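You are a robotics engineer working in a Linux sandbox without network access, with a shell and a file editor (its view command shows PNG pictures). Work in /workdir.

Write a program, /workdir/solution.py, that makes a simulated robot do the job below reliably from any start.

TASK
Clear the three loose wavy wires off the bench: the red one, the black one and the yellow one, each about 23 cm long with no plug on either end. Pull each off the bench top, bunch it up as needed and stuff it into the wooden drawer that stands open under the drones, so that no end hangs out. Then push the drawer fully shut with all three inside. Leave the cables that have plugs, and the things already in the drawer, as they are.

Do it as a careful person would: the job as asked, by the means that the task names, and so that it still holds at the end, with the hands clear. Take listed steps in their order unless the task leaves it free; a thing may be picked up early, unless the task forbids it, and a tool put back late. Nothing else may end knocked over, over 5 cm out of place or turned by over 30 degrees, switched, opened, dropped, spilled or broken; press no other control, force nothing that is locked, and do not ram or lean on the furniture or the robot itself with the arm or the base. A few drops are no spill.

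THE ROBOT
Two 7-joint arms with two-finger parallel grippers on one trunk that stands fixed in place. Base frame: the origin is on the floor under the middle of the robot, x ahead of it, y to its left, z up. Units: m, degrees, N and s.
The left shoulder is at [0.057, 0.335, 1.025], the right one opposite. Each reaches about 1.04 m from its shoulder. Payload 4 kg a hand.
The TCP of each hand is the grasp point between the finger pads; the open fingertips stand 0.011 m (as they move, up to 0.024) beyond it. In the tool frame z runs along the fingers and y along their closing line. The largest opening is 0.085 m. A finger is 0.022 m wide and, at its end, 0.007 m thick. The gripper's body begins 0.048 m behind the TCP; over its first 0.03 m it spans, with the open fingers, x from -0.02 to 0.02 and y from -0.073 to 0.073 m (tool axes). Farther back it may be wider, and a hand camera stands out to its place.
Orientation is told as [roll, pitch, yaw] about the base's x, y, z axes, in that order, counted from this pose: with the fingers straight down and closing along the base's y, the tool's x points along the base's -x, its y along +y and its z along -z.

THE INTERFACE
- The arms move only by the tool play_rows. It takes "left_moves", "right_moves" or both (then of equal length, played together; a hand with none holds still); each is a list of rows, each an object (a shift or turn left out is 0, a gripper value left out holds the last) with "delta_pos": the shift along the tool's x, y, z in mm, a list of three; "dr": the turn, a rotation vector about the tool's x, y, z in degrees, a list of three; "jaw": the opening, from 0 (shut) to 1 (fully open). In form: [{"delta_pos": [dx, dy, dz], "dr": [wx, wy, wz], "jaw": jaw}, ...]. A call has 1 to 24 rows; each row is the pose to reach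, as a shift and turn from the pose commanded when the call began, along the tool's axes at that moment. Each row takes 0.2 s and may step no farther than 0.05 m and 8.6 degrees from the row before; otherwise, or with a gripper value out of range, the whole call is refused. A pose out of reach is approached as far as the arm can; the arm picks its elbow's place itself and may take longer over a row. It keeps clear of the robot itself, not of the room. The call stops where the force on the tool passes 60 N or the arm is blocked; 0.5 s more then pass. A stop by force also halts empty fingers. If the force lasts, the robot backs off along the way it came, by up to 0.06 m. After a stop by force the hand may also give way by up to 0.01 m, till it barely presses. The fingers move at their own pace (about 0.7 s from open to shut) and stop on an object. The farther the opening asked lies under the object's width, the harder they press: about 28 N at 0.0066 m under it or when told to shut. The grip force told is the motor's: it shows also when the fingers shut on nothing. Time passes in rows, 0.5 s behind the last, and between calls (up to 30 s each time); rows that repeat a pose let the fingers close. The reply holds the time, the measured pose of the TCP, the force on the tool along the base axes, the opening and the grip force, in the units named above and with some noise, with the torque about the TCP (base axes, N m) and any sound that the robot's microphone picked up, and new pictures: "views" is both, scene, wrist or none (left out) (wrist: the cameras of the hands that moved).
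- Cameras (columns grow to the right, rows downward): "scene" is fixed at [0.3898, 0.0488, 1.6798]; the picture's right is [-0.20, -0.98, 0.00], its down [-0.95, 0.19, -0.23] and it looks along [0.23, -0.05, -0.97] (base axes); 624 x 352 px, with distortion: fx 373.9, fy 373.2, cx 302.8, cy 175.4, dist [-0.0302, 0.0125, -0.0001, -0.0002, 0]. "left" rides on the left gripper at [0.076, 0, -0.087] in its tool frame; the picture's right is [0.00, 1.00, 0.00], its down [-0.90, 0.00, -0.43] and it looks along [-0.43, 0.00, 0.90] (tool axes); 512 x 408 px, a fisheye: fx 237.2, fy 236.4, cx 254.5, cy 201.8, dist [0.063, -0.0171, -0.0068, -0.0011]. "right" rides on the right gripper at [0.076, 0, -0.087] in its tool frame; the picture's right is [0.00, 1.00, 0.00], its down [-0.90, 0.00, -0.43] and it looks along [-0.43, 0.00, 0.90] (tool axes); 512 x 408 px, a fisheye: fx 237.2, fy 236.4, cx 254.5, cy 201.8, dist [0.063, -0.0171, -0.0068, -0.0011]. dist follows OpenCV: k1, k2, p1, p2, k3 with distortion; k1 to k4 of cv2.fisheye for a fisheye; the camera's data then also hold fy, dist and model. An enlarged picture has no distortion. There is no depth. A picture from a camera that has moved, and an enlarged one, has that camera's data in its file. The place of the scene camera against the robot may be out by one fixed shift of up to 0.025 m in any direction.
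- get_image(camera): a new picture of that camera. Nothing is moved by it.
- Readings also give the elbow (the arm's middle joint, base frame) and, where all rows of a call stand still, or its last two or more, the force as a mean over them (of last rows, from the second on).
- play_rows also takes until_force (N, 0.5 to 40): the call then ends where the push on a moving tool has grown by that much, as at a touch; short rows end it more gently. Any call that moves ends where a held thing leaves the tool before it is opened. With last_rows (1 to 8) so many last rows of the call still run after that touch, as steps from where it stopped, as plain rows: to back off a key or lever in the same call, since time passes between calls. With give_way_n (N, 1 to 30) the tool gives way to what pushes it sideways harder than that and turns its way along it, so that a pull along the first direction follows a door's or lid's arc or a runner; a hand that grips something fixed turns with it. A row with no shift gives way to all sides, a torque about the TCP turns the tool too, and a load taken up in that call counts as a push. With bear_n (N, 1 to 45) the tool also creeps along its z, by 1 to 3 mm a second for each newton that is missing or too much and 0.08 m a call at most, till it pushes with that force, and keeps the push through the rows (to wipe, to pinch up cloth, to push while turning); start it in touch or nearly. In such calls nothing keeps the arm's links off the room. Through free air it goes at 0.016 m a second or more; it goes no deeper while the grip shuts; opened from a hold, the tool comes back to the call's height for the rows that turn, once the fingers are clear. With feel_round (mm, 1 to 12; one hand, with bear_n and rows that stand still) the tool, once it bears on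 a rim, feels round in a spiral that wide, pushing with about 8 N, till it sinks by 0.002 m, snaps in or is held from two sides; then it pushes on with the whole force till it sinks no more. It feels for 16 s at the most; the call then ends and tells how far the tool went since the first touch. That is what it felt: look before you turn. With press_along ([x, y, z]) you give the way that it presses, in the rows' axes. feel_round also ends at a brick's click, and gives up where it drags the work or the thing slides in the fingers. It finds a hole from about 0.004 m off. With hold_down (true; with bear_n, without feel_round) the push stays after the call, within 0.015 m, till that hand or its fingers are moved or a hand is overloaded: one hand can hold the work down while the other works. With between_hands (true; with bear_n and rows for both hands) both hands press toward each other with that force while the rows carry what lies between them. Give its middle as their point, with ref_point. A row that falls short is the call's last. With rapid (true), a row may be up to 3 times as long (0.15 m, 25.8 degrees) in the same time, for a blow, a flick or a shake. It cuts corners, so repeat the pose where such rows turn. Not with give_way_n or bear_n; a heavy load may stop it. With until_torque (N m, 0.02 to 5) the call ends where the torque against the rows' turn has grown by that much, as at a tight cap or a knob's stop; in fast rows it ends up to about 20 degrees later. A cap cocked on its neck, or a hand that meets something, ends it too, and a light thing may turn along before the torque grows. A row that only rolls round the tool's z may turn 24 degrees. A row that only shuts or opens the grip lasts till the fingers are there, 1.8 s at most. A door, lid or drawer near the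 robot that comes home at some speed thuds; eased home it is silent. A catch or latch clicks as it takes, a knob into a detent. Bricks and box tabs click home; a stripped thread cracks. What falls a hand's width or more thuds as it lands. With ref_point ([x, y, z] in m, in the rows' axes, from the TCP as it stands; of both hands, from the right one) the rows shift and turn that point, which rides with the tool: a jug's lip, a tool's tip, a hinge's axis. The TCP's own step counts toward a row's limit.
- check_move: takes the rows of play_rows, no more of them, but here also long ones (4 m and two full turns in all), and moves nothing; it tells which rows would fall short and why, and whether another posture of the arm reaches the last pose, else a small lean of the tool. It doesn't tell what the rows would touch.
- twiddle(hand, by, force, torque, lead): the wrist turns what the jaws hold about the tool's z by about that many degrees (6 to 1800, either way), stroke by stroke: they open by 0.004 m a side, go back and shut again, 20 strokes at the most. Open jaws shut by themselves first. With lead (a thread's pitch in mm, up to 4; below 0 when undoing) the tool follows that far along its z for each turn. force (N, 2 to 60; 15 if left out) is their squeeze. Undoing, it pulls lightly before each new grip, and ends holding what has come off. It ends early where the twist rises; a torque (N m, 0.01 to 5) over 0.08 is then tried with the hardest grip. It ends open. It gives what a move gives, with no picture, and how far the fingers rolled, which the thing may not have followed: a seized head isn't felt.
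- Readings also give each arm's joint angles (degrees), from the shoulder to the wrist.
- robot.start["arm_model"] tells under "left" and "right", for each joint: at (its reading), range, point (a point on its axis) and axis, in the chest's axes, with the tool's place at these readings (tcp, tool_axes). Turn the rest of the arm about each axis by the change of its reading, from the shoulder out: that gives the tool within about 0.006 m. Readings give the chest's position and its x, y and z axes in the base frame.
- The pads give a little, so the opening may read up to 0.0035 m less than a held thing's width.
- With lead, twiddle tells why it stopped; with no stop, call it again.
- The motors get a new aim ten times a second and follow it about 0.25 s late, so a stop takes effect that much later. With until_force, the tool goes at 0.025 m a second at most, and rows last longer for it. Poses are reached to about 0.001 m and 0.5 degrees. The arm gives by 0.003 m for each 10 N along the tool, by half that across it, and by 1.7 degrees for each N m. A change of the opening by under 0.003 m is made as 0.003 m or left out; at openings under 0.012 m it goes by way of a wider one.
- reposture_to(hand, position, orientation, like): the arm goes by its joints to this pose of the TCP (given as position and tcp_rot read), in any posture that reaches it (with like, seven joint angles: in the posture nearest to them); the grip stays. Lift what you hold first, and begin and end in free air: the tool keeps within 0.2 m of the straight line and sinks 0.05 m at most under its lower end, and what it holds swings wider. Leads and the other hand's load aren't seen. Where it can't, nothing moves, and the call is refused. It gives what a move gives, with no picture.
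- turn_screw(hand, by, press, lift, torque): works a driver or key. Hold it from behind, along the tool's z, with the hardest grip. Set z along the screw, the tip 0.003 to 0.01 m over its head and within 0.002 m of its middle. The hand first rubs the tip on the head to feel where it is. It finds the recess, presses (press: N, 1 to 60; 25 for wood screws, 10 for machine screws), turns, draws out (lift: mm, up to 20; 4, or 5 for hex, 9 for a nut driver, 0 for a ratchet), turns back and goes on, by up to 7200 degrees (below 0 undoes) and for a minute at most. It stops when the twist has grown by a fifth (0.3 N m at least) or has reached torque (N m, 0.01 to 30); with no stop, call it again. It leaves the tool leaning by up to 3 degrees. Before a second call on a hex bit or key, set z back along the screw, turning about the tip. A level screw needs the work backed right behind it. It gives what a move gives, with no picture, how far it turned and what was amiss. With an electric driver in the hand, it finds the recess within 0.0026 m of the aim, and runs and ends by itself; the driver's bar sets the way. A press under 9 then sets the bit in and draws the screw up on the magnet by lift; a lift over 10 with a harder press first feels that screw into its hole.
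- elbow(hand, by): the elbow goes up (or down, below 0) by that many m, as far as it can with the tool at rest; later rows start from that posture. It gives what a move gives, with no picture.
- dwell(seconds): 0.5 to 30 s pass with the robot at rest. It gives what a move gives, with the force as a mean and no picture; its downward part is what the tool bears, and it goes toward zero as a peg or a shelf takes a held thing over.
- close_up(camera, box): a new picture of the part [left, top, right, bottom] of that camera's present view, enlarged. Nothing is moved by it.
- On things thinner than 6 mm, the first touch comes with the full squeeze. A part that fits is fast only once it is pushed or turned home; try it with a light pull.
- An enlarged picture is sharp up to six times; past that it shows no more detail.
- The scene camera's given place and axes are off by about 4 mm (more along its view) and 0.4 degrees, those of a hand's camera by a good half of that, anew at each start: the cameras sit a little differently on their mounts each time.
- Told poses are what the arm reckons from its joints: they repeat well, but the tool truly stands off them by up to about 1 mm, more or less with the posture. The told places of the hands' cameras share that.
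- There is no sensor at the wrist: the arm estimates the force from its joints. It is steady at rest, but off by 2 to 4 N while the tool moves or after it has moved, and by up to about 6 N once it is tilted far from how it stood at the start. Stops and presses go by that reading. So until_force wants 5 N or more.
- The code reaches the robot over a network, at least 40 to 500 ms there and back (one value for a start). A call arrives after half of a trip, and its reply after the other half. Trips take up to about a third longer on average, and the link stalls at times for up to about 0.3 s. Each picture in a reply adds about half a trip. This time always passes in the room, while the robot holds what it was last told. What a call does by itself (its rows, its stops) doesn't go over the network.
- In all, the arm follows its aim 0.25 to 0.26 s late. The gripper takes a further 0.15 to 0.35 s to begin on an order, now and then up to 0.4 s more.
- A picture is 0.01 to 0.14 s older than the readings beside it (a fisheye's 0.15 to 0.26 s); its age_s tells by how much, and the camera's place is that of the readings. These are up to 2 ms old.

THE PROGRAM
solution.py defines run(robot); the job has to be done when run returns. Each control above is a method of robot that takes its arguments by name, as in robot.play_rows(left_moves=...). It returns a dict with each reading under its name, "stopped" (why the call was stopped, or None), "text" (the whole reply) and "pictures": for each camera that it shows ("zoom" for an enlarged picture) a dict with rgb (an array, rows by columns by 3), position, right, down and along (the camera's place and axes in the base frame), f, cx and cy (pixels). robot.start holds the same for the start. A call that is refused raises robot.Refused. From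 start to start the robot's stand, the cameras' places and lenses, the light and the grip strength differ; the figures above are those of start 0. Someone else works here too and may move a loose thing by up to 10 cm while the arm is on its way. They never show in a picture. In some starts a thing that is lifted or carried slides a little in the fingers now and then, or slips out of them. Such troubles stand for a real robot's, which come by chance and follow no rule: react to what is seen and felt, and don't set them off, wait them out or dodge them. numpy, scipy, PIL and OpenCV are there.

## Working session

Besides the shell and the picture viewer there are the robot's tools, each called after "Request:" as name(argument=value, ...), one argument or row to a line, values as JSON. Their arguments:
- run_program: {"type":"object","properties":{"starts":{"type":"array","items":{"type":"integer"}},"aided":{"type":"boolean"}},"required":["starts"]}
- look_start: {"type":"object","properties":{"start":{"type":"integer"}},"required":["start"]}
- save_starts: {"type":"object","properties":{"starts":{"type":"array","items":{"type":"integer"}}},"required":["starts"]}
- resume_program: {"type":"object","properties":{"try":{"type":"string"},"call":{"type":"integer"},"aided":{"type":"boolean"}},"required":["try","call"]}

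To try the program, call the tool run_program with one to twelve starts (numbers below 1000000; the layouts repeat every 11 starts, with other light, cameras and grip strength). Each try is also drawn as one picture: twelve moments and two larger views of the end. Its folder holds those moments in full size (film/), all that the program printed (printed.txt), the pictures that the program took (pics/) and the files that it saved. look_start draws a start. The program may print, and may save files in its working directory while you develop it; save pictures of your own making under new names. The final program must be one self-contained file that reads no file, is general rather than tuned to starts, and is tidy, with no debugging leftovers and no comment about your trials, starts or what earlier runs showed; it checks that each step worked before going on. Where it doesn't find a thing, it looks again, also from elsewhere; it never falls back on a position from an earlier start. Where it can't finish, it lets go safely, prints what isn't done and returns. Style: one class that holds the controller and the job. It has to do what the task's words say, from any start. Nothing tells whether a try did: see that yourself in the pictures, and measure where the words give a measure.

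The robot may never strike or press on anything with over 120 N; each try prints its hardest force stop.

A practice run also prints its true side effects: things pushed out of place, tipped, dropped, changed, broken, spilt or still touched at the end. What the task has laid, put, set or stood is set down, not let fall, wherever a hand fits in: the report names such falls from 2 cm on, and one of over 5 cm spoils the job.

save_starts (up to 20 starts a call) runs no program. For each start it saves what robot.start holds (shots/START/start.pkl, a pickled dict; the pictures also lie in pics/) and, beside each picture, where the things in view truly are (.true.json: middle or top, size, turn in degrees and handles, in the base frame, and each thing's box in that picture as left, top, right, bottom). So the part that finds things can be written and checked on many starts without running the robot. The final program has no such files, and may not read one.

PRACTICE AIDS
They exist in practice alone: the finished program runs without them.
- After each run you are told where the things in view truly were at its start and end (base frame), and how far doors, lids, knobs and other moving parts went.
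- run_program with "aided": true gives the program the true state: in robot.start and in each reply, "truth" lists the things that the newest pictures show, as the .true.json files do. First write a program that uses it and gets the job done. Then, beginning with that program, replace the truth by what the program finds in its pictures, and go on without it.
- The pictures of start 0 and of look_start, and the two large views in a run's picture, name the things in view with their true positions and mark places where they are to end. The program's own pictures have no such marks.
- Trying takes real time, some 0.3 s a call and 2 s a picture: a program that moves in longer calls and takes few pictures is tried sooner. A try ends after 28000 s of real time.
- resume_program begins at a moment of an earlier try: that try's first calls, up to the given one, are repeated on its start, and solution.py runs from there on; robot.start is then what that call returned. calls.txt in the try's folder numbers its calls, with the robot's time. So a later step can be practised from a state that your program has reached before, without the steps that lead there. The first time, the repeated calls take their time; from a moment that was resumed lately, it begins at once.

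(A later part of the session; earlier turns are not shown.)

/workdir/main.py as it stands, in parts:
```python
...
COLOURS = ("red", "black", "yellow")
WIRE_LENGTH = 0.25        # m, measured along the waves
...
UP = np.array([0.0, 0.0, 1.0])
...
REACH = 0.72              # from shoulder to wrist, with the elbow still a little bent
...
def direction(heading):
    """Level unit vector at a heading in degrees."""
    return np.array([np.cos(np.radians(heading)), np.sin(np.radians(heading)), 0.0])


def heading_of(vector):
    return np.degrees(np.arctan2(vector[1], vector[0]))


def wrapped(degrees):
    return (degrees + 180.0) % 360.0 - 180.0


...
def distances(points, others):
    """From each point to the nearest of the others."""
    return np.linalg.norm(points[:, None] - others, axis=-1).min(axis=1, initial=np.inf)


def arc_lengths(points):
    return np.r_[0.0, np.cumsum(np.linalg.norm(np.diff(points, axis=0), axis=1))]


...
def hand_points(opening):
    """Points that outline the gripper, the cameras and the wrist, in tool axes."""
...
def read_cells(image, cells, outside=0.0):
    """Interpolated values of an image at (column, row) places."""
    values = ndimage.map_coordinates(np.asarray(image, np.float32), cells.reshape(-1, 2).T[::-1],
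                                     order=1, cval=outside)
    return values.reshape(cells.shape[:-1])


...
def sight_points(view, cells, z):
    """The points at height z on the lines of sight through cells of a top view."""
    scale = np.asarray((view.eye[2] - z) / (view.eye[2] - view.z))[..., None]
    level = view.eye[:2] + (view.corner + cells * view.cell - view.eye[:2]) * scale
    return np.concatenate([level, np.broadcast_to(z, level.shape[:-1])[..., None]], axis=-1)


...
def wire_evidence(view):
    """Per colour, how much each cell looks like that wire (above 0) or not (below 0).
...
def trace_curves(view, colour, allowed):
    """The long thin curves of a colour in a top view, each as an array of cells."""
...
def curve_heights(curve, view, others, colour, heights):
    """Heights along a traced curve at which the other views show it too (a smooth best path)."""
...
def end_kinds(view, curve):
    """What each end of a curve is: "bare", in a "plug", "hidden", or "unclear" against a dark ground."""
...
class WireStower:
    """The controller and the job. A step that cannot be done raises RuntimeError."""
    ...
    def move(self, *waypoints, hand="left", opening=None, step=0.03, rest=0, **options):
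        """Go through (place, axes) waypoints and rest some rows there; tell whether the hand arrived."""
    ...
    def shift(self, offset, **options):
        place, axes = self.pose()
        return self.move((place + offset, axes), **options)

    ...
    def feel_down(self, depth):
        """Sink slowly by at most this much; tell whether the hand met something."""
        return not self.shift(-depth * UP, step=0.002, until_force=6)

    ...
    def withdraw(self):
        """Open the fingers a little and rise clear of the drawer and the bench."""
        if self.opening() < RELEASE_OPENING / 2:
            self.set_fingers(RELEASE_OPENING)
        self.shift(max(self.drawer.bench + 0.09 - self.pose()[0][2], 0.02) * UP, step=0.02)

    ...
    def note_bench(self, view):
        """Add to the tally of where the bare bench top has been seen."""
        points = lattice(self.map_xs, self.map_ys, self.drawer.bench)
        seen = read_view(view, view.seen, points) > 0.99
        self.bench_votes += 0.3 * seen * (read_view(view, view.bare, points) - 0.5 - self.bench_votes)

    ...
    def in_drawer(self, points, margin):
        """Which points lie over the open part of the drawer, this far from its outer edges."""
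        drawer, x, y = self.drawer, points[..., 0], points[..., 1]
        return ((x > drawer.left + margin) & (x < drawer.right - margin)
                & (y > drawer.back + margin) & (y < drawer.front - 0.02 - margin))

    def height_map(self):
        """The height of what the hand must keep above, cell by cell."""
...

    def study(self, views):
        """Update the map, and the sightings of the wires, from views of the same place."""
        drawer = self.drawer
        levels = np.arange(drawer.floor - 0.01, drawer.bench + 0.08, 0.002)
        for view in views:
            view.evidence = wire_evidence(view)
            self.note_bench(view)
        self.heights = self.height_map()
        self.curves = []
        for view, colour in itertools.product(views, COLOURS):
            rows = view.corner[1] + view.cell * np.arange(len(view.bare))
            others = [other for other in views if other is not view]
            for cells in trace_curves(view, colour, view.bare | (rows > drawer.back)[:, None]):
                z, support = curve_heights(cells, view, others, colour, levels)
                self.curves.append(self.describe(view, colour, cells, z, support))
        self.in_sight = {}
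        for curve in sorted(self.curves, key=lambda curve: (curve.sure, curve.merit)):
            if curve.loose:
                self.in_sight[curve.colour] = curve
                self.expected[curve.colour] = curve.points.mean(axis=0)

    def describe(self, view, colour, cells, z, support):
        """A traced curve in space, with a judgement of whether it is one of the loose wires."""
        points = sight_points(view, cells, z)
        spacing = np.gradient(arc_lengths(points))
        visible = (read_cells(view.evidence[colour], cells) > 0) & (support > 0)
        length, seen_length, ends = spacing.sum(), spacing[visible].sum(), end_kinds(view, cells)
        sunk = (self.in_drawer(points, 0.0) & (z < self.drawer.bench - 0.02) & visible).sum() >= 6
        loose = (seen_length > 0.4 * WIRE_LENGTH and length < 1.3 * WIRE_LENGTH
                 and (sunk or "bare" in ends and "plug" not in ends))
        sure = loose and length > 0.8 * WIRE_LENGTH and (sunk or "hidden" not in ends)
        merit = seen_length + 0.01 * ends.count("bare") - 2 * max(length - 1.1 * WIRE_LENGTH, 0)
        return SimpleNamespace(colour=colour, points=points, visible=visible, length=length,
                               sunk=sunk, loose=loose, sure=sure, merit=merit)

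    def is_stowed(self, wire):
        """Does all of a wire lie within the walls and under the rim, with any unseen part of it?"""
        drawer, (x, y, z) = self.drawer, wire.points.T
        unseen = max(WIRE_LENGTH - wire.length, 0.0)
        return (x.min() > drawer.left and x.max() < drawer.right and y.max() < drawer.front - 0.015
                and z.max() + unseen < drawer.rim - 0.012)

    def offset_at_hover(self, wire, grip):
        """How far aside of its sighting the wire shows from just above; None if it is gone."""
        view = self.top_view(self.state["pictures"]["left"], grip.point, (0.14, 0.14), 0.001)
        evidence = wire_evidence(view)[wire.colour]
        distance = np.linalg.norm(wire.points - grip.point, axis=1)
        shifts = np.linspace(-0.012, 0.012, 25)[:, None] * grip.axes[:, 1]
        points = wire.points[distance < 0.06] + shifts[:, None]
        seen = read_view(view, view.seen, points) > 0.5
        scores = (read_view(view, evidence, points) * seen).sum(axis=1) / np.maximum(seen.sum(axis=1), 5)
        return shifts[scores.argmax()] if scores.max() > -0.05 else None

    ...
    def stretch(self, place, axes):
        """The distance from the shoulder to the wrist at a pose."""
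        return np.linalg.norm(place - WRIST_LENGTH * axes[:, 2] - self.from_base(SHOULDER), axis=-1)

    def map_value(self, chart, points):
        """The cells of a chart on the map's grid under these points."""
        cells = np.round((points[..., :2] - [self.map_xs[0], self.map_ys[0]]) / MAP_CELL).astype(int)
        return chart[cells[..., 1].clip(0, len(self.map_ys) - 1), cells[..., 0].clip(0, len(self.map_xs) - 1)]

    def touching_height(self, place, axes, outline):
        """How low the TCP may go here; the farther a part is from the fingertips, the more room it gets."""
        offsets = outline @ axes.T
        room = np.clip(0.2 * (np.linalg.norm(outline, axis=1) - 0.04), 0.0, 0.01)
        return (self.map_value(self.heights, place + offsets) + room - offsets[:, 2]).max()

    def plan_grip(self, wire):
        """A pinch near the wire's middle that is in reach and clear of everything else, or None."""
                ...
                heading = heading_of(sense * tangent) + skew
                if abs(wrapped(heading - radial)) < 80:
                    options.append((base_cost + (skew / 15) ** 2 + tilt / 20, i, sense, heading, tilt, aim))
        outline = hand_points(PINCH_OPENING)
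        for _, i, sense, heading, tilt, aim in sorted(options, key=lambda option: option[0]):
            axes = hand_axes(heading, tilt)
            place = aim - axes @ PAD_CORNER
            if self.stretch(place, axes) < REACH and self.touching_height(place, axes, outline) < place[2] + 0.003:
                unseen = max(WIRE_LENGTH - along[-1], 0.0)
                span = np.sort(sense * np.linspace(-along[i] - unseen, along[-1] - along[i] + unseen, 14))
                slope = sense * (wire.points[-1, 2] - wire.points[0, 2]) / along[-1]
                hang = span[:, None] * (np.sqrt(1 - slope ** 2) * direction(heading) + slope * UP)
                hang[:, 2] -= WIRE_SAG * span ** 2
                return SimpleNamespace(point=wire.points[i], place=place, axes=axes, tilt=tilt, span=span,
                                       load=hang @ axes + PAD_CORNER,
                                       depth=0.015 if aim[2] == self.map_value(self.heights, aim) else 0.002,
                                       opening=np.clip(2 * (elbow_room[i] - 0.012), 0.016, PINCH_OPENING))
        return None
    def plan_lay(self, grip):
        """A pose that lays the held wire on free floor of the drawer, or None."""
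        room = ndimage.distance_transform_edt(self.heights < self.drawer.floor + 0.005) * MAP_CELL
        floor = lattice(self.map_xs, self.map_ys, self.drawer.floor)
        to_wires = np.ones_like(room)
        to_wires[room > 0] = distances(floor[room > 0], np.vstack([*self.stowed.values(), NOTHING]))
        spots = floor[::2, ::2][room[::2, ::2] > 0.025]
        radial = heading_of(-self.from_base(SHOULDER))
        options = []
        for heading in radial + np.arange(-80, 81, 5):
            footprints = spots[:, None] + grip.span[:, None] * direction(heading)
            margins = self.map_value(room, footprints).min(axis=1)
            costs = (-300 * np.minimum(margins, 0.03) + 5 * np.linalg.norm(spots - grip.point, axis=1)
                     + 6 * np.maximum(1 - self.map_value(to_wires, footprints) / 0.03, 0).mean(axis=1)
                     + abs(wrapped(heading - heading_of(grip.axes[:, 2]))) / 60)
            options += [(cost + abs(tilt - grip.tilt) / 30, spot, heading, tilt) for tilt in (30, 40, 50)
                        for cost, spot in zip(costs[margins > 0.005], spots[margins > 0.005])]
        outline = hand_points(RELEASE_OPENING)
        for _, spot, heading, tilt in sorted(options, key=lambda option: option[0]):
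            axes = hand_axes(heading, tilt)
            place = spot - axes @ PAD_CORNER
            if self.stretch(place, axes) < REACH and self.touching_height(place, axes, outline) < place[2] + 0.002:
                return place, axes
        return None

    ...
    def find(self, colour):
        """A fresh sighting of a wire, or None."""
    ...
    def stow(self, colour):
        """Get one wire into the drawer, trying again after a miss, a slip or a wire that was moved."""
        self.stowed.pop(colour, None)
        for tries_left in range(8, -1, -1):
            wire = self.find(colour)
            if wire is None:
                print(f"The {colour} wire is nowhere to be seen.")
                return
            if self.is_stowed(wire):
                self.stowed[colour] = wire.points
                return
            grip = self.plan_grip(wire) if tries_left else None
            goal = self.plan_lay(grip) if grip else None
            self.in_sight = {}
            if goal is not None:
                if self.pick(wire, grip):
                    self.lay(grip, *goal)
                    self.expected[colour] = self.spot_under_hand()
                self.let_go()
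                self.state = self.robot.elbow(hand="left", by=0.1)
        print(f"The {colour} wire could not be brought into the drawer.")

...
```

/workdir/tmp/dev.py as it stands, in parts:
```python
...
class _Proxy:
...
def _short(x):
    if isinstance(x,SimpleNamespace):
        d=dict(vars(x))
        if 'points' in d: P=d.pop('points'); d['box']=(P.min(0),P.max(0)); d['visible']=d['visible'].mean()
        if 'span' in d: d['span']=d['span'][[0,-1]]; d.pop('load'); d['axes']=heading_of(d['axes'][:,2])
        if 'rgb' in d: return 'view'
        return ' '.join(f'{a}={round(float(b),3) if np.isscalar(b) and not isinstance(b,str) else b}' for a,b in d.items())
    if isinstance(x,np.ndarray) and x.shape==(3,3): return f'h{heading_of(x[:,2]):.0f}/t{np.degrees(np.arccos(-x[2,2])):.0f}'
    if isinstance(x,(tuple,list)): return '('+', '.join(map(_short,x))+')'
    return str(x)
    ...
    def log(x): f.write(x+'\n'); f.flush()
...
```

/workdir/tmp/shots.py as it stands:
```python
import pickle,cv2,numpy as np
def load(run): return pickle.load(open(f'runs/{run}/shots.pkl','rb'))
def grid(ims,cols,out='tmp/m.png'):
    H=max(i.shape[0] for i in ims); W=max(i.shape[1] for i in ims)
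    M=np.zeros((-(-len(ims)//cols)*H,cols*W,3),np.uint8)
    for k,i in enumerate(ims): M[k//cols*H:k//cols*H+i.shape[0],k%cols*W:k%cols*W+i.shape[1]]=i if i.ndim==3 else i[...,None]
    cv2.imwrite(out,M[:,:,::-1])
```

View /workdir/tmp/m.png

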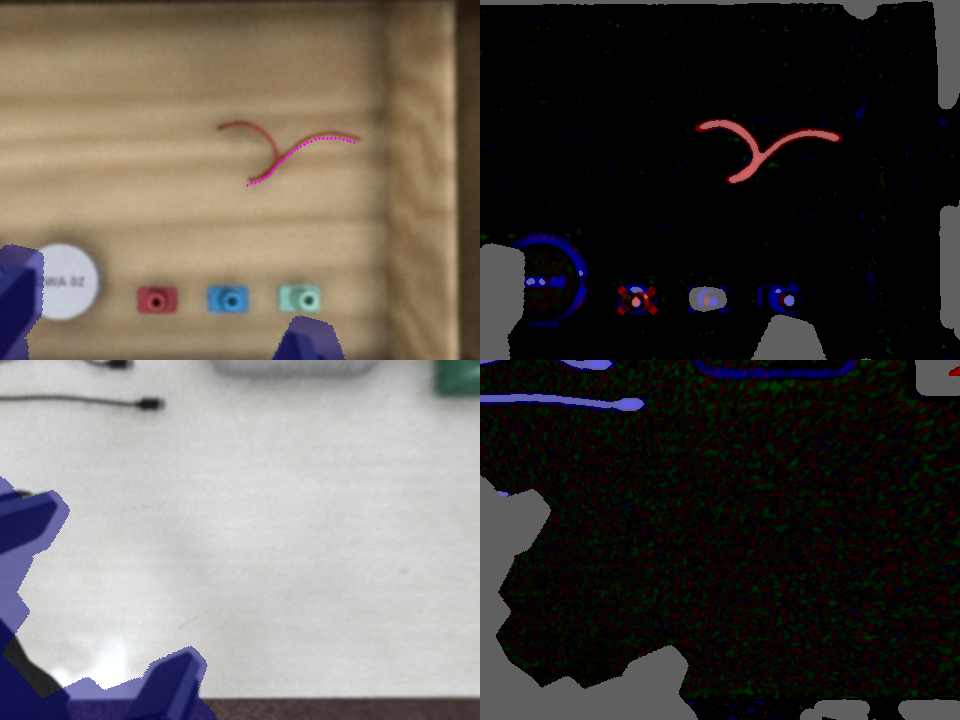

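```bash
cd /workdir; python3 - <<'EOF'
s=open('main.py').read()
def rep(a,b):
    global s
    assert s.count(a)==1,(a,s.count(a))
    s=s.replace(a,b)
a=s.index('    def study(self'); b=s.index('    def offset_at_hover')
s=s[:a]+'''    def study(self, views):
        """Update the map, and the sightings of the wires, from views of the same place."""
        for view in views:
            view.evidence = wire_evidence(view)
            self.note_bench(view)
        self.heights = self.height_map()
        self.curves = [curve for view in views for colour in COLOURS for curve in self.curves_in(view, views, colour)]
        self.in_sight = {}
        for curve in sorted(self.curves, key=lambda curve: (curve.sure, curve.merit)):
            if curve.loose:
                self.in_sight[curve.colour] = curve
                self.expected[curve.colour] = curve.points.mean(axis=0)

    def curves_in(self, view, views, colour):
        """The curves of a colour in one view, placed in space and judged: is each a loose wire?"""
        drawer = self.drawer
        rows = view.corner[1] + view.cell * np.arange(len(view.bare))
        levels = np.arange(drawer.floor - 0.01, drawer.bench + 0.08, 0.002)
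        curves = []
        for cells in trace_curves(view, colour, view.bare | (rows > drawer.back)[:, None]):
            z, support = curve_heights(cells, view, [other for other in views if other is not view], colour, levels)
            points = sight_points(view, cells, z)
            curves.append(SimpleNamespace(
                colour=colour, cells=cells, points=points, spacing=np.gradient(arc_lengths(points)),
                visible=(read_cells(view.evidence[colour], cells) > 0) & (support > 0)))
        for curve in curves:
            pieces = [piece for piece in curves     # a folded wire shows as a curve with a branch
                      if distances(piece.cells[[0, -1]], curve.cells).min() < 0.015 / view.cell]
            curve.whole = np.vstack([piece.points for piece in pieces])
            curve.length = sum(piece.spacing.sum() for piece in pieces)
            seen_length = sum(piece.spacing[piece.visible].sum() for piece in pieces)
            below_bench = self.in_drawer(curve.points, 0.0) & (curve.points[:, 2] < drawer.bench - 0.02)
            curve.sunk = (below_bench & curve.visible).sum() >= 6
            ends = end_kinds(view, curve.cells)
            curve.loose = (seen_length > 0.4 * WIRE_LENGTH and curve.spacing.sum() < 1.3 * WIRE_LENGTH
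                           and (curve.sunk or "bare" in ends and "plug" not in ends))
            curve.sure = curve.loose and curve.length > 0.8 * WIRE_LENGTH and (curve.sunk or "hidden" not in ends)
            curve.merit = (curve.spacing[curve.visible].sum() + 0.01 * ends.count("bare")
                           - 2 * max(curve.length - 1.1 * WIRE_LENGTH, 0))
        return curves

    def is_stowed(self, wire):
        """Is a wire within the walls, and either flat on the floor or too low for any end to stick out?"""
        drawer, (x, y, z) = self.drawer, wire.whole.T
        unseen = max(WIRE_LENGTH - wire.length, 0.0)
        return (x.min() > drawer.left and x.max() < drawer.right and y.max() < drawer.front - 0.015
                and z.max() < max(drawer.rim - 0.012 - unseen, drawer.floor + 0.03))

'''+s[b:]
rep("unseen = max(WIRE_LENGTH - along[-1], 0.0)\n","unseen = max(WIRE_LENGTH - wire.length, 0.0) / 2\n")
rep("+ abs(wrapped(heading - heading_of(grip.axes[:, 2]))) / 60)","+ (wrapped(heading - heading_of(grip.axes[:, 2])) / 30) ** 2)")
rep("np.minimum(margins, 0.03)","np.minimum(margins, 0.025)")
rep('''        self.stowed.pop(colour, None)
        for tries_left in range(8, -1, -1):
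            wire = self.find(colour)
            if wire is None:
                print(f"The {colour} wire is nowhere to be seen.")
                return
''','''        for tries_left in range(8, -1, -1):
            wire = self.find(colour)
            if wire is None:    # lost, or stowed and covered by a wire laid after it
                print(f"The {colour} wire is nowhere to be seen.")
                return
            self.stowed.pop(colour, None)
''')
open('main.py','w').write(s)
d=open('tmp/dev.py').read()
d=d.replace("if 'points' in d: P=d.pop('points');","if 'points' in d: P=d.pop('points'); [d.pop(k) for k in ('cells','spacing','whole','loose')];")
open('tmp/dev.py','w').write(d)
EOF
python3 tmp/rp.py 009_start23:1:0 009_start22:-7:0 009_start23:-1:0
cat > tmp/trick_move.py <<'EOF'

def _TRICKS(job,p,log):
    st=p.start; rng=np.random.default_rng(int(st['left_position'][0]*1e4+st['right_position'][2]*1e4))
    done=set(); orig=job.pick; import copy
    def pick(wire,grip):
        if wire.colour not in done and not wire.sunk and len(done)<3:
            done.add(wire.colour)
            for _ in range(200):
                a=rng.uniform(0,360); off=direction(a)*rng.uniform(0.05,0.1); turn=rng.uniform(-35,35)
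                w=copy.copy(wire); w.visible=wire.visible&(wire.points[:,0]<wire.points[:,0].min()+rng.choice([0.05,0.13]))
                g=WireStower.plan_grip(job,w)
                if g is None: continue
                ax=Rotation.from_euler('z',turn,degrees=True).as_matrix()@g.axes
                foot=g.point+off+g.span[:,None]*direction(heading_of(ax[:,2]))
                if job.stretch(g.place+off,ax)<REACH and (job.map_value(job.heights,foot)==job.drawer.bench).all() and (job.map_value(job.heights,foot+[0,0.02,0])==job.drawer.bench).all() and job.touching_height(g.place+off,ax,hand_points(0.03))<job.drawer.bench+0.035: break
            else: return orig(wire,grip)
            log(f'TRICK move {wire.colour} by {off.round(2)[:2]} turn {turn:.0f}')
            if WireStower.pick(job,w,g):
                job.move((g.place+off+0.05*UP,ax),(g.place+off+0.022*UP,ax),step=0.015); job.feel_down(0.04); job.shift(0.002*UP)
            job.withdraw(); job.shift(0.03*UP)
            log('TRICK end')
        return orig(wire,grip)
    job.pick=pick
EOF
cat main.py tmp/dev.py tmp/trick_move.py > solution.py
```

```text
009_start23:1:0 red 0.201 1.0 True [ 0.073 -0.078  0.63 ] [ 0.18  -0.028  0.641]
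009_start22:-7:0 yellow 0.254 1.0 True [-0.025 -0.113  0.642] [0.15  0.036 0.644]
009_start23:-1:0 red 0.203 0.91 True [ 0.066 -0.072  0.63 ] [ 0.181 -0.037  0.64 ]
009_start23:-1:0 black 0.255 0.89 True [-0.025 -0.099  0.63 ] [0.169 0.028 0.646]
009_start23:-1:0 yellow 0.252 1.0 True [-0.044 -0.085  0.63 ] [0.146 0.041 0.638]
```

Request:
run_program(
  starts=[25,26,27,28,29,30],
)

```text
start 25: the program ran to its end; ended at 334 s after 127 calls; force stops 0; side effects: none; picture: runs/010_start25/film.png
truly, at the start (base frame, m): spare red lead middle [0.898, 0.374, 0.762]; lead drawer middle [0.629, -0.019, 0.657], slid to 0.3 (shut 0.0, open 0.32); spare black lead middle [0.948, 0.324, 0.762]; spare yellow lead middle [0.997, 0.275, 0.762]; blue drone motor one middle [0.612, -0.119, 0.908], turned to -0.0 degrees (shut 0.0, open 360.0); skid drone motor three middle [0.655, -0.418, 0.901], turned to 0.0 degrees (shut 0.0, open 360.0); two-pin plug middle [0.547, -0.372, 0.767], turned -131.0 degrees; adapter cord middle [0.605, -0.314, 0.766]; grey battery plug middle [0.677, -0.219, 0.764], turned 138.0 degrees; blue drone motor four middle [0.751, -0.418, 0.927], turned to -0.0 degrees (shut 0.0, open 360.0); mains adapter middle [0.637, -0.4, 0.775], turned 91.0 degrees; grey battery black lead middle [0.717, -0.185, 0.766]; grey battery red lead middle [0.721, -0.191, 0.766]; blue-armed drone middle [0.824, -0.228, 0.88], turned -135.0 degrees; blue landing foot middle [0.64, 0.084, 0.65], turned -135.0 degrees; red landing foot middle [0.59, 0.034, 0.65], turned -135.0 degrees
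truly, at the end (base frame, m): lead drawer middle [0.841, -0.231, 0.657], slid to 0.0 (shut 0.0, open 0.32); blue drone motor one middle [0.612, -0.119, 0.908], turned to -0.0 degrees (shut 0.0, open 360.0); red battery plug middle [0.807, -0.107, 0.764], turned -101.0 degrees; blue drone motor two middle [0.9, -0.034, 0.882], turned to 0.0 degrees (shut 0.0, open 360.0); blue battery middle [0.894, -0.053, 0.773], turned 131.0 degrees; slim battery middle [0.916, -0.026, 0.777], turned 123.0 degrees; grey battery middle [0.795, -0.157, 0.77], turned 38.0 degrees; red battery red lead middle [0.868, -0.107, 0.766]; grey battery black lead middle [0.717, -0.185, 0.766]; red battery black lead middle [0.864, -0.113, 0.766]; grey battery red lead middle [0.721, -0.191, 0.766]; skid drone motor three middle [0.655, -0.418, 0.901], turned to 0.0 degrees (shut 0.0, open 360.0); big battery middle [0.955, -0.027, 0.778], turned 117.0 degrees; printer power key middle [0.339, -0.535, 0.784], slid to -0.0 (shut 0.0, open 0.002); two-pin plug middle [0.547, -0.372, 0.767], turned -131.0 degrees; grey battery plug middle [0.677, -0.219, 0.764], turned 138.0 degrees
truly, parts that move: lead drawer slides from 0 (shut) to 320 (open) mm: 300 at the start, -0 to 300 on the way, 0 at the end; blue drone motor one turns from 0 (shut) to 360 (open) degrees: -0 at the start, -0 to -0 on the way, -0 at the end; skid drone motor three turns from 0 (shut) to 360 (open) degrees: 0 at the start, 0 to 0 on the way, 0 at the end; blue drone motor four turns from 0 (shut) to 360 (open) degrees: -0 at the start, -0 to -0 on the way, -0 at the end; printer power key slides from 0 (shut) to 2 (open) mm: -0 at the start, -0 to -0 on the way, -0 at the end; printer preheat key slides from 0 (shut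) to 2 (open) mm: -0 at the start, -0 to -0 on the way, -0 at the end; printer start key slides from 0 (shut) to 2 (open) mm: -0 at the start, -0 to -0 on the way, -0 at the end; blue drone motor two turns from 0 (shut) to 360 (open) degrees: 0 at the start, 0 to 0 on the way, 0 at the end
All three wires are in the shut drawer.

start 26: the program ran to its end; ended at 290 s after 124 calls; force stops 0; side effects: none; picture: runs/010_start26/film.png
truly, at the start (base frame, m): spare red lead middle [0.898, 0.303, 0.762]; lead drawer middle [0.629, -0.089, 0.657], slid to 0.3 (shut 0.0, open 0.32); spare black lead middle [0.948, 0.254, 0.762]; spare yellow lead middle [0.997, 0.204, 0.762]; blue drone motor one middle [0.612, -0.19, 0.908], turned to -0.0 degrees (shut 0.0, open 360.0); adapter cord middle [0.605, -0.385, 0.766]; two-pin plug middle [0.547, -0.443, 0.767], turned -131.0 degrees; grey battery plug middle [0.677, -0.289, 0.764], turned 138.0 degrees; mains adapter middle [0.637, -0.471, 0.775], turned 91.0 degrees; grey battery black lead middle [0.717, -0.256, 0.766]; grey battery red lead middle [0.721, -0.261, 0.766]; blue-armed drone middle [0.824, -0.298, 0.88], turned -135.0 degrees; blue landing foot middle [0.64, 0.013, 0.65], turned -135.0 degrees; green landing foot middle [0.689, 0.062, 0.65], turned -135.0 degrees; red landing foot middle [0.59, -0.037, 0.65], turned -135.0 degrees; black pigtail lead middle [0.785, -0.272, 0.762]
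truly, at the end (base frame, m): lead drawer middle [0.841, -0.302, 0.657], slid to 0.0 (shut 0.0, open 0.32); blue drone motor one middle [0.612, -0.19, 0.908], turned to -0.0 degrees (shut 0.0, open 360.0); red battery plug middle [0.807, -0.177, 0.764], turned -101.0 degrees; blue drone motor two middle [0.9, -0.105, 0.882], turned to 0.0 degrees (shut 0.0, open 360.0); blue battery middle [0.894, -0.124, 0.773], turned 131.0 degrees; slim battery middle [0.916, -0.097, 0.777], turned 123.0 degrees; grey battery middle [0.795, -0.228, 0.77], turned 38.0 degrees; grey battery black lead middle [0.717, -0.256, 0.766]; red battery red lead middle [0.868, -0.178, 0.766]; red battery black lead middle [0.864, -0.184, 0.766]; grey battery red lead middle [0.721, -0.261, 0.766]; big battery middle [0.955, -0.098, 0.778], turned 117.0 degrees; grey battery plug middle [0.677, -0.289, 0.764], turned 138.0 degrees; skid drone motor three middle [0.655, -0.489, 0.901], turned to 0.0 degrees (shut 0.0, open 360.0); black pigtail lead middle [0.785, -0.272, 0.762]; long usb cable middle [1.01, 0.024, 0.779]
truly, parts that move: lead drawer slides from 0 (shut) to 320 (open) mm: 300 at the start, -0 to 300 on the way, 0 at the end; blue drone motor one turns from 0 (shut) to 360 (open) degrees: -0 at the start, -0 to -0 on the way, -0 at the end; printer power key slides from 0 (shut) to 2 (open) mm: -0 at the start, -0 to -0 on the way, -0 at the end; printer preheat key slides from 0 (shut) to 2 (open) mm: -0 at the start, -0 to -0 on the way, -0 at the end; skid drone motor three turns from 0 (shut) to 360 (open) degrees: 0 at the start, 0 to 0 on the way, 0 at the end; blue drone motor two turns from 0 (shut) to 360 (open) degrees: 0 at the start, 0 to 0 on the way, 0 at the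 end; black drone motor one turns from 0 (shut) to 360 (open) degrees: -0 at the start, -0 to -0 on the way, -0 at the end; tool drawer slides from 0 (shut) to 320 (open) mm: 0 at the start, 0 to 0 on the way, 0 at the end
All three wires are in the shut drawer.

start 27: the program ran to its end; ended at 288 s after 120 calls; force stops 0; side effects: none; picture: runs/010_start27/film.png
truly, at the start (base frame, m): spare red lead middle [0.934, 0.339, 0.762]; lead drawer middle [0.665, -0.054, 0.657], slid to 0.3 (shut 0.0, open 0.32); spare black lead middle [0.983, 0.289, 0.762]; spare yellow lead middle [1.033, 0.24, 0.762]; blue drone motor one middle [0.648, -0.154, 0.908], turned to -0.0 degrees (shut 0.0, open 360.0); two-pin plug middle [0.582, -0.408, 0.767], turned -131.0 degrees; adapter cord middle [0.641, -0.349, 0.766]; skid drone motor three middle [0.691, -0.453, 0.901], turned to 0.0 degrees (shut 0.0, open 360.0); grey battery plug middle [0.712, -0.254, 0.764], turned 138.0 degrees; mains adapter middle [0.673, -0.435, 0.775], turned 91.0 degrees; grey battery black lead middle [0.752, -0.221, 0.766]; grey battery red lead middle [0.756, -0.226, 0.766]; blue drone motor four middle [0.787, -0.453, 0.927], turned to -0.0 degrees (shut 0.0, open 360.0); black wire reel middle [0.513, -0.143, 0.647], turned -135.0 degrees; printer power key middle [0.374, -0.571, 0.784], slid to -0.0 (shut 0.0, open 0.002); blue-armed drone middle [0.86, -0.263, 0.88], turned -135.0 degrees
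truly, at the end (base frame, m): lead drawer middle [0.877, -0.266, 0.657], slid to 0.0 (shut 0.0, open 0.32); blue drone motor one middle [0.648, -0.154, 0.908], turned to -0.0 degrees (shut 0.0, open 360.0); red battery plug middle [0.843, -0.142, 0.764], turned -101.0 degrees; blue drone motor two middle [0.935, -0.07, 0.882], turned to 0.0 degrees (shut 0.0, open 360.0); blue battery middle [0.929, -0.089, 0.773], turned 131.0 degrees; slim battery middle [0.951, -0.062, 0.777], turned 123.0 degrees; grey battery middle [0.83, -0.192, 0.77], turned 38.0 degrees; red battery red lead middle [0.903, -0.142, 0.766]; grey battery black lead middle [0.752, -0.221, 0.766]; red battery black lead middle [0.899, -0.148, 0.766]; grey battery red lead middle [0.756, -0.226, 0.766]; big battery middle [0.991, -0.062, 0.778], turned 117.0 degrees; grey battery plug middle [0.712, -0.254, 0.764], turned 138.0 degrees; black pigtail lead middle [0.82, -0.236, 0.762]; long usb cable middle [1.046, 0.059, 0.779]; green-label battery middle [1.025, -0.032, 0.775], turned 123.0 degrees
truly, parts that move: lead drawer slides from 0 (shut) to 320 (open) mm: 300 at the start, -0 to 300 on the way, 0 at the end; blue drone motor one turns from 0 (shut) to 360 (open) degrees: -0 at the start, -0 to -0 on the way, -0 at the end; skid drone motor three turns from 0 (shut) to 360 (open) degrees: 0 at the start, 0 to 0 on the way, 0 at the end; blue drone motor four turns from 0 (shut) to 360 (open) degrees: -0 at the start, -0 to -0 on the way, -0 at the end; printer power key slides from 0 (shut) to 2 (open) mm: -0 at the start, -0 to -0 on the way, -0 at the end; printer preheat key slides from 0 (shut) to 2 (open) mm: -0 at the start, -0 to -0 on the way, -0 at the end; printer start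 key slides from 0 (shut) to 2 (open) mm: -0 at the start, -0 to -0 on the way, -0 at the end; blue drone motor two turns from 0 (shut) to 360 (open) degrees: 0 at the start, 0 to 0 on the way, 0 at the end
All three wires are in the shut drawer.

start 28: the program ran to its end; ended at 294 s after 127 calls; force stops 0; side effects: none; picture: runs/010_start28/film.png
truly, at the start (base frame, m): spare red lead middle [0.898, 0.374, 0.762]; lead drawer middle [0.629, -0.019, 0.657], slid to 0.3 (shut 0.0, open 0.32); spare black lead middle [0.948, 0.324, 0.762]; spare yellow lead middle [0.997, 0.275, 0.762]; blue drone motor one middle [0.612, -0.119, 0.908], turned to -0.0 degrees (shut 0.0, open 360.0); skid drone motor three middle [0.655, -0.418, 0.901], turned to 0.0 degrees (shut 0.0, open 360.0); adapter cord middle [0.605, -0.314, 0.766]; two-pin plug middle [0.547, -0.372, 0.767], turned -131.0 degrees; grey battery plug middle [0.677, -0.219, 0.764], turned 138.0 degrees; blue drone motor four middle [0.751, -0.418, 0.927], turned to -0.0 degrees (shut 0.0, open 360.0); mains adapter middle [0.637, -0.4, 0.775], turned 91.0 degrees; grey battery black lead middle [0.717, -0.185, 0.766]; grey battery red lead middle [0.721, -0.191, 0.766]; blue landing foot middle [0.64, 0.084, 0.65], turned -135.0 degrees; green landing foot middle [0.689, 0.133, 0.65], turned -135.0 degrees; blue-armed drone middle [0.824, -0.228, 0.88], turned -135.0 degrees
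truly, at the end (base frame, m): lead drawer middle [0.841, -0.231, 0.657], slid to 0.0 (shut 0.0, open 0.32); blue drone motor one middle [0.612, -0.119, 0.908], turned to -0.0 degrees (shut 0.0, open 360.0); red battery plug middle [0.807, -0.107, 0.764], turned -101.0 degrees; blue drone motor two middle [0.9, -0.034, 0.882], turned to 0.0 degrees (shut 0.0, open 360.0); blue battery middle [0.894, -0.053, 0.773], turned 131.0 degrees; slim battery middle [0.916, -0.026, 0.777], turned 123.0 degrees; grey battery middle [0.795, -0.157, 0.77], turned 38.0 degrees; red battery red lead middle [0.868, -0.107, 0.766]; grey battery black lead middle [0.717, -0.185, 0.766]; red battery black lead middle [0.864, -0.113, 0.766]; grey battery red lead middle [0.721, -0.191, 0.766]; skid drone motor three middle [0.655, -0.418, 0.901], turned to 0.0 degrees (shut 0.0, open 360.0); big battery middle [0.955, -0.027, 0.778], turned 117.0 degrees; printer power key middle [0.339, -0.535, 0.784], slid to -0.0 (shut 0.0, open 0.002); grey battery plug middle [0.677, -0.219, 0.764], turned 138.0 degrees; two-pin plug middle [0.547, -0.372, 0.767], turned -131.0 degrees
truly, parts that move: lead drawer slides from 0 (shut) to 320 (open) mm: 300 at the start, -0 to 300 on the way, 0 at the end; blue drone motor one turns from 0 (shut) to 360 (open) degrees: -0 at the start, -0 to -0 on the way, -0 at the end; skid drone motor three turns from 0 (shut) to 360 (open) degrees: 0 at the start, 0 to 0 on the way, 0 at the end; blue drone motor four turns from 0 (shut) to 360 (open) degrees: -0 at the start, -0 to -0 on the way, -0 at the end; printer power key slides from 0 (shut) to 2 (open) mm: -0 at the start, -0 to -0 on the way, -0 at the end; printer preheat key slides from 0 (shut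) to 2 (open) mm: -0 at the start, -0 to -0 on the way, -0 at the end; printer start key slides from 0 (shut) to 2 (open) mm: -0 at the start, -0 to -0 on the way, -0 at the end; blue drone motor two turns from 0 (shut) to 360 (open) degrees: 0 at the start, 0 to 0 on the way, 0 at the end
All three wires are in the shut drawer.

start 29: the program ran to its end; ended at 315 s after 127 calls; force stops 0; side effects: none; picture: runs/010_start29/film.png
truly, at the start (base frame, m): spare red lead middle [0.898, 0.303, 0.762]; lead drawer middle [0.629, -0.089, 0.657], slid to 0.3 (shut 0.0, open 0.32); spare black lead middle [0.948, 0.254, 0.762]; spare yellow lead middle [0.997, 0.204, 0.762]; blue drone motor one middle [0.612, -0.19, 0.908], turned to -0.0 degrees (shut 0.0, open 360.0); skid drone motor three middle [0.655, -0.489, 0.901], turned to 0.0 degrees (shut 0.0, open 360.0); adapter cord middle [0.605, -0.385, 0.766]; two-pin plug middle [0.547, -0.443, 0.767], turned -131.0 degrees; blue drone motor four middle [0.751, -0.489, 0.927], turned to -0.0 degrees (shut 0.0, open 360.0); grey battery plug middle [0.677, -0.289, 0.764], turned 138.0 degrees; mains adapter middle [0.637, -0.471, 0.775], turned 91.0 degrees; grey battery black lead middle [0.717, -0.256, 0.766]; grey battery red lead middle [0.721, -0.261, 0.766]; blue-armed drone middle [0.824, -0.298, 0.88], turned -135.0 degrees; blue landing foot middle [0.64, 0.013, 0.65], turned -135.0 degrees; green landing foot middle [0.689, 0.062, 0.65], turned -135.0 degrees
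truly, at the end (base frame, m): lead drawer middle [0.841, -0.302, 0.657], slid to 0.0 (shut 0.0, open 0.32); blue drone motor one middle [0.612, -0.19, 0.908], turned to -0.0 degrees (shut 0.0, open 360.0); blue drone motor two middle [0.9, -0.105, 0.882], turned to 0.0 degrees (shut 0.0, open 360.0); red battery plug middle [0.807, -0.177, 0.764], turned -101.0 degrees; blue battery middle [0.894, -0.124, 0.773], turned 131.0 degrees; slim battery middle [0.916, -0.097, 0.777], turned 123.0 degrees; red battery red lead middle [0.868, -0.178, 0.766]; grey battery middle [0.795, -0.228, 0.77], turned 38.0 degrees; red battery black lead middle [0.864, -0.184, 0.766]; grey battery black lead middle [0.717, -0.256, 0.766]; grey battery red lead middle [0.721, -0.261, 0.766]; big battery middle [0.955, -0.098, 0.778], turned 117.0 degrees; skid drone motor three middle [0.655, -0.489, 0.901], turned to 0.0 degrees (shut 0.0, open 360.0); long usb cable middle [1.01, 0.024, 0.779]; grey battery plug middle [0.677, -0.289, 0.764], turned 138.0 degrees; green-label battery middle [0.99, -0.068, 0.775], turned 123.0 degrees
truly, parts that move: lead drawer slides from 0 (shut) to 320 (open) mm: 300 at the start, -0 to 300 on the way, 0 at the end; blue drone motor one turns from 0 (shut) to 360 (open) degrees: -0 at the start, -0 to -0 on the way, -0 at the end; skid drone motor three turns from 0 (shut) to 360 (open) degrees: 0 at the start, 0 to 0 on the way, 0 at the end; blue drone motor four turns from 0 (shut) to 360 (open) degrees: -0 at the start, -0 to -0 on the way, -0 at the end; printer power key slides from 0 (shut) to 2 (open) mm: -0 at the start, -0 to -0 on the way, -0 at the end; printer preheat key slides from 0 (shut) to 2 (open) mm: -0 at the start, -0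 to -0 on the way, -0 at the end; blue drone motor two turns from 0 (shut) to 360 (open) degrees: 0 at the start, 0 to 0 on the way, 0 at the end; black drone motor one turns from 0 (shut) to 360 (open) degrees: -0 at the start, -0 to -0 on the way, -0 at the end
All three wires are in the shut drawer.

start 30: the program ran to its end; ended at 290 s after 126 calls; force stops 0; side effects: none; picture: runs/010_start30/film.png
truly, at the start (base frame, m): spare red lead middle [0.934, 0.339, 0.762]; lead drawer middle [0.665, -0.054, 0.657], slid to 0.3 (shut 0.0, open 0.32); spare black lead middle [0.983, 0.289, 0.762]; spare yellow lead middle [1.033, 0.24, 0.762]; blue drone motor one middle [0.648, -0.154, 0.908], turned to -0.0 degrees (shut 0.0, open 360.0); two-pin plug middle [0.582, -0.408, 0.767], turned -131.0 degrees; adapter cord middle [0.641, -0.349, 0.766]; skid drone motor three middle [0.691, -0.453, 0.901], turned to 0.0 degrees (shut 0.0, open 360.0); grey battery plug middle [0.712, -0.254, 0.764], turned 138.0 degrees; mains adapter middle [0.673, -0.435, 0.775], turned 91.0 degrees; grey battery black lead middle [0.752, -0.221, 0.766]; grey battery red lead middle [0.756, -0.226, 0.766]; blue drone motor four middle [0.787, -0.453, 0.927], turned to -0.0 degrees (shut 0.0, open 360.0); black wire reel middle [0.513, -0.143, 0.647], turned -135.0 degrees; blue-armed drone middle [0.86, -0.263, 0.88], turned -135.0 degrees; printer power key middle [0.374, -0.571, 0.784], slid to -0.0 (shut 0.0, open 0.002)
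truly, at the end (base frame, m): lead drawer middle [0.877, -0.266, 0.657], slid to 0.0 (shut 0.0, open 0.32); blue drone motor one middle [0.648, -0.154, 0.908], turned to -0.0 degrees (shut 0.0, open 360.0); red battery plug middle [0.843, -0.142, 0.764], turned -101.0 degrees; blue drone motor two middle [0.935, -0.07, 0.882], turned to 0.0 degrees (shut 0.0, open 360.0); blue battery middle [0.929, -0.089, 0.773], turned 131.0 degrees; slim battery middle [0.951, -0.062, 0.777], turned 123.0 degrees; grey battery middle [0.83, -0.192, 0.77], turned 38.0 degrees; red battery red lead middle [0.903, -0.142, 0.766]; grey battery black lead middle [0.752, -0.221, 0.766]; red battery black lead middle [0.899, -0.148, 0.766]; grey battery red lead middle [0.756, -0.226, 0.766]; big battery middle [0.991, -0.062, 0.778], turned 117.0 degrees; grey battery plug middle [0.712, -0.254, 0.764], turned 138.0 degrees; long usb cable middle [1.046, 0.059, 0.779]; black pigtail lead middle [0.82, -0.236, 0.762]; green-label battery middle [1.025, -0.032, 0.775], turned 123.0 degrees
truly, parts that move: lead drawer slides from 0 (shut) to 320 (open) mm: 300 at the start, -0 to 300 on the way, 0 at the end; blue drone motor one turns from 0 (shut) to 360 (open) degrees: -0 at the start, -0 to -0 on the way, -0 at the end; skid drone motor three turns from 0 (shut) to 360 (open) degrees: 0 at the start, 0 to 0 on the way, 0 at the end; blue drone motor four turns from 0 (shut) to 360 (open) degrees: -0 at the start, -0 to -0 on the way, -0 at the end; printer power key slides from 0 (shut) to 2 (open) mm: -0 at the start, -0 to -0 on the way, -0 at the end; printer preheat key slides from 0 (shut) to 2 (open) mm: -0 at the start, -0 to -0 on the way, -0 at the end; printer start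 key slides from 0 (shut) to 2 (open) mm: -0 at the start, -0 to -0 on the way, -0 at the end; blue drone motor two turns from 0 (shut) to 360 (open) degrees: 0 at the start, 0 to 0 on the way, 0 at the end
All three wires are in the shut drawer.
```

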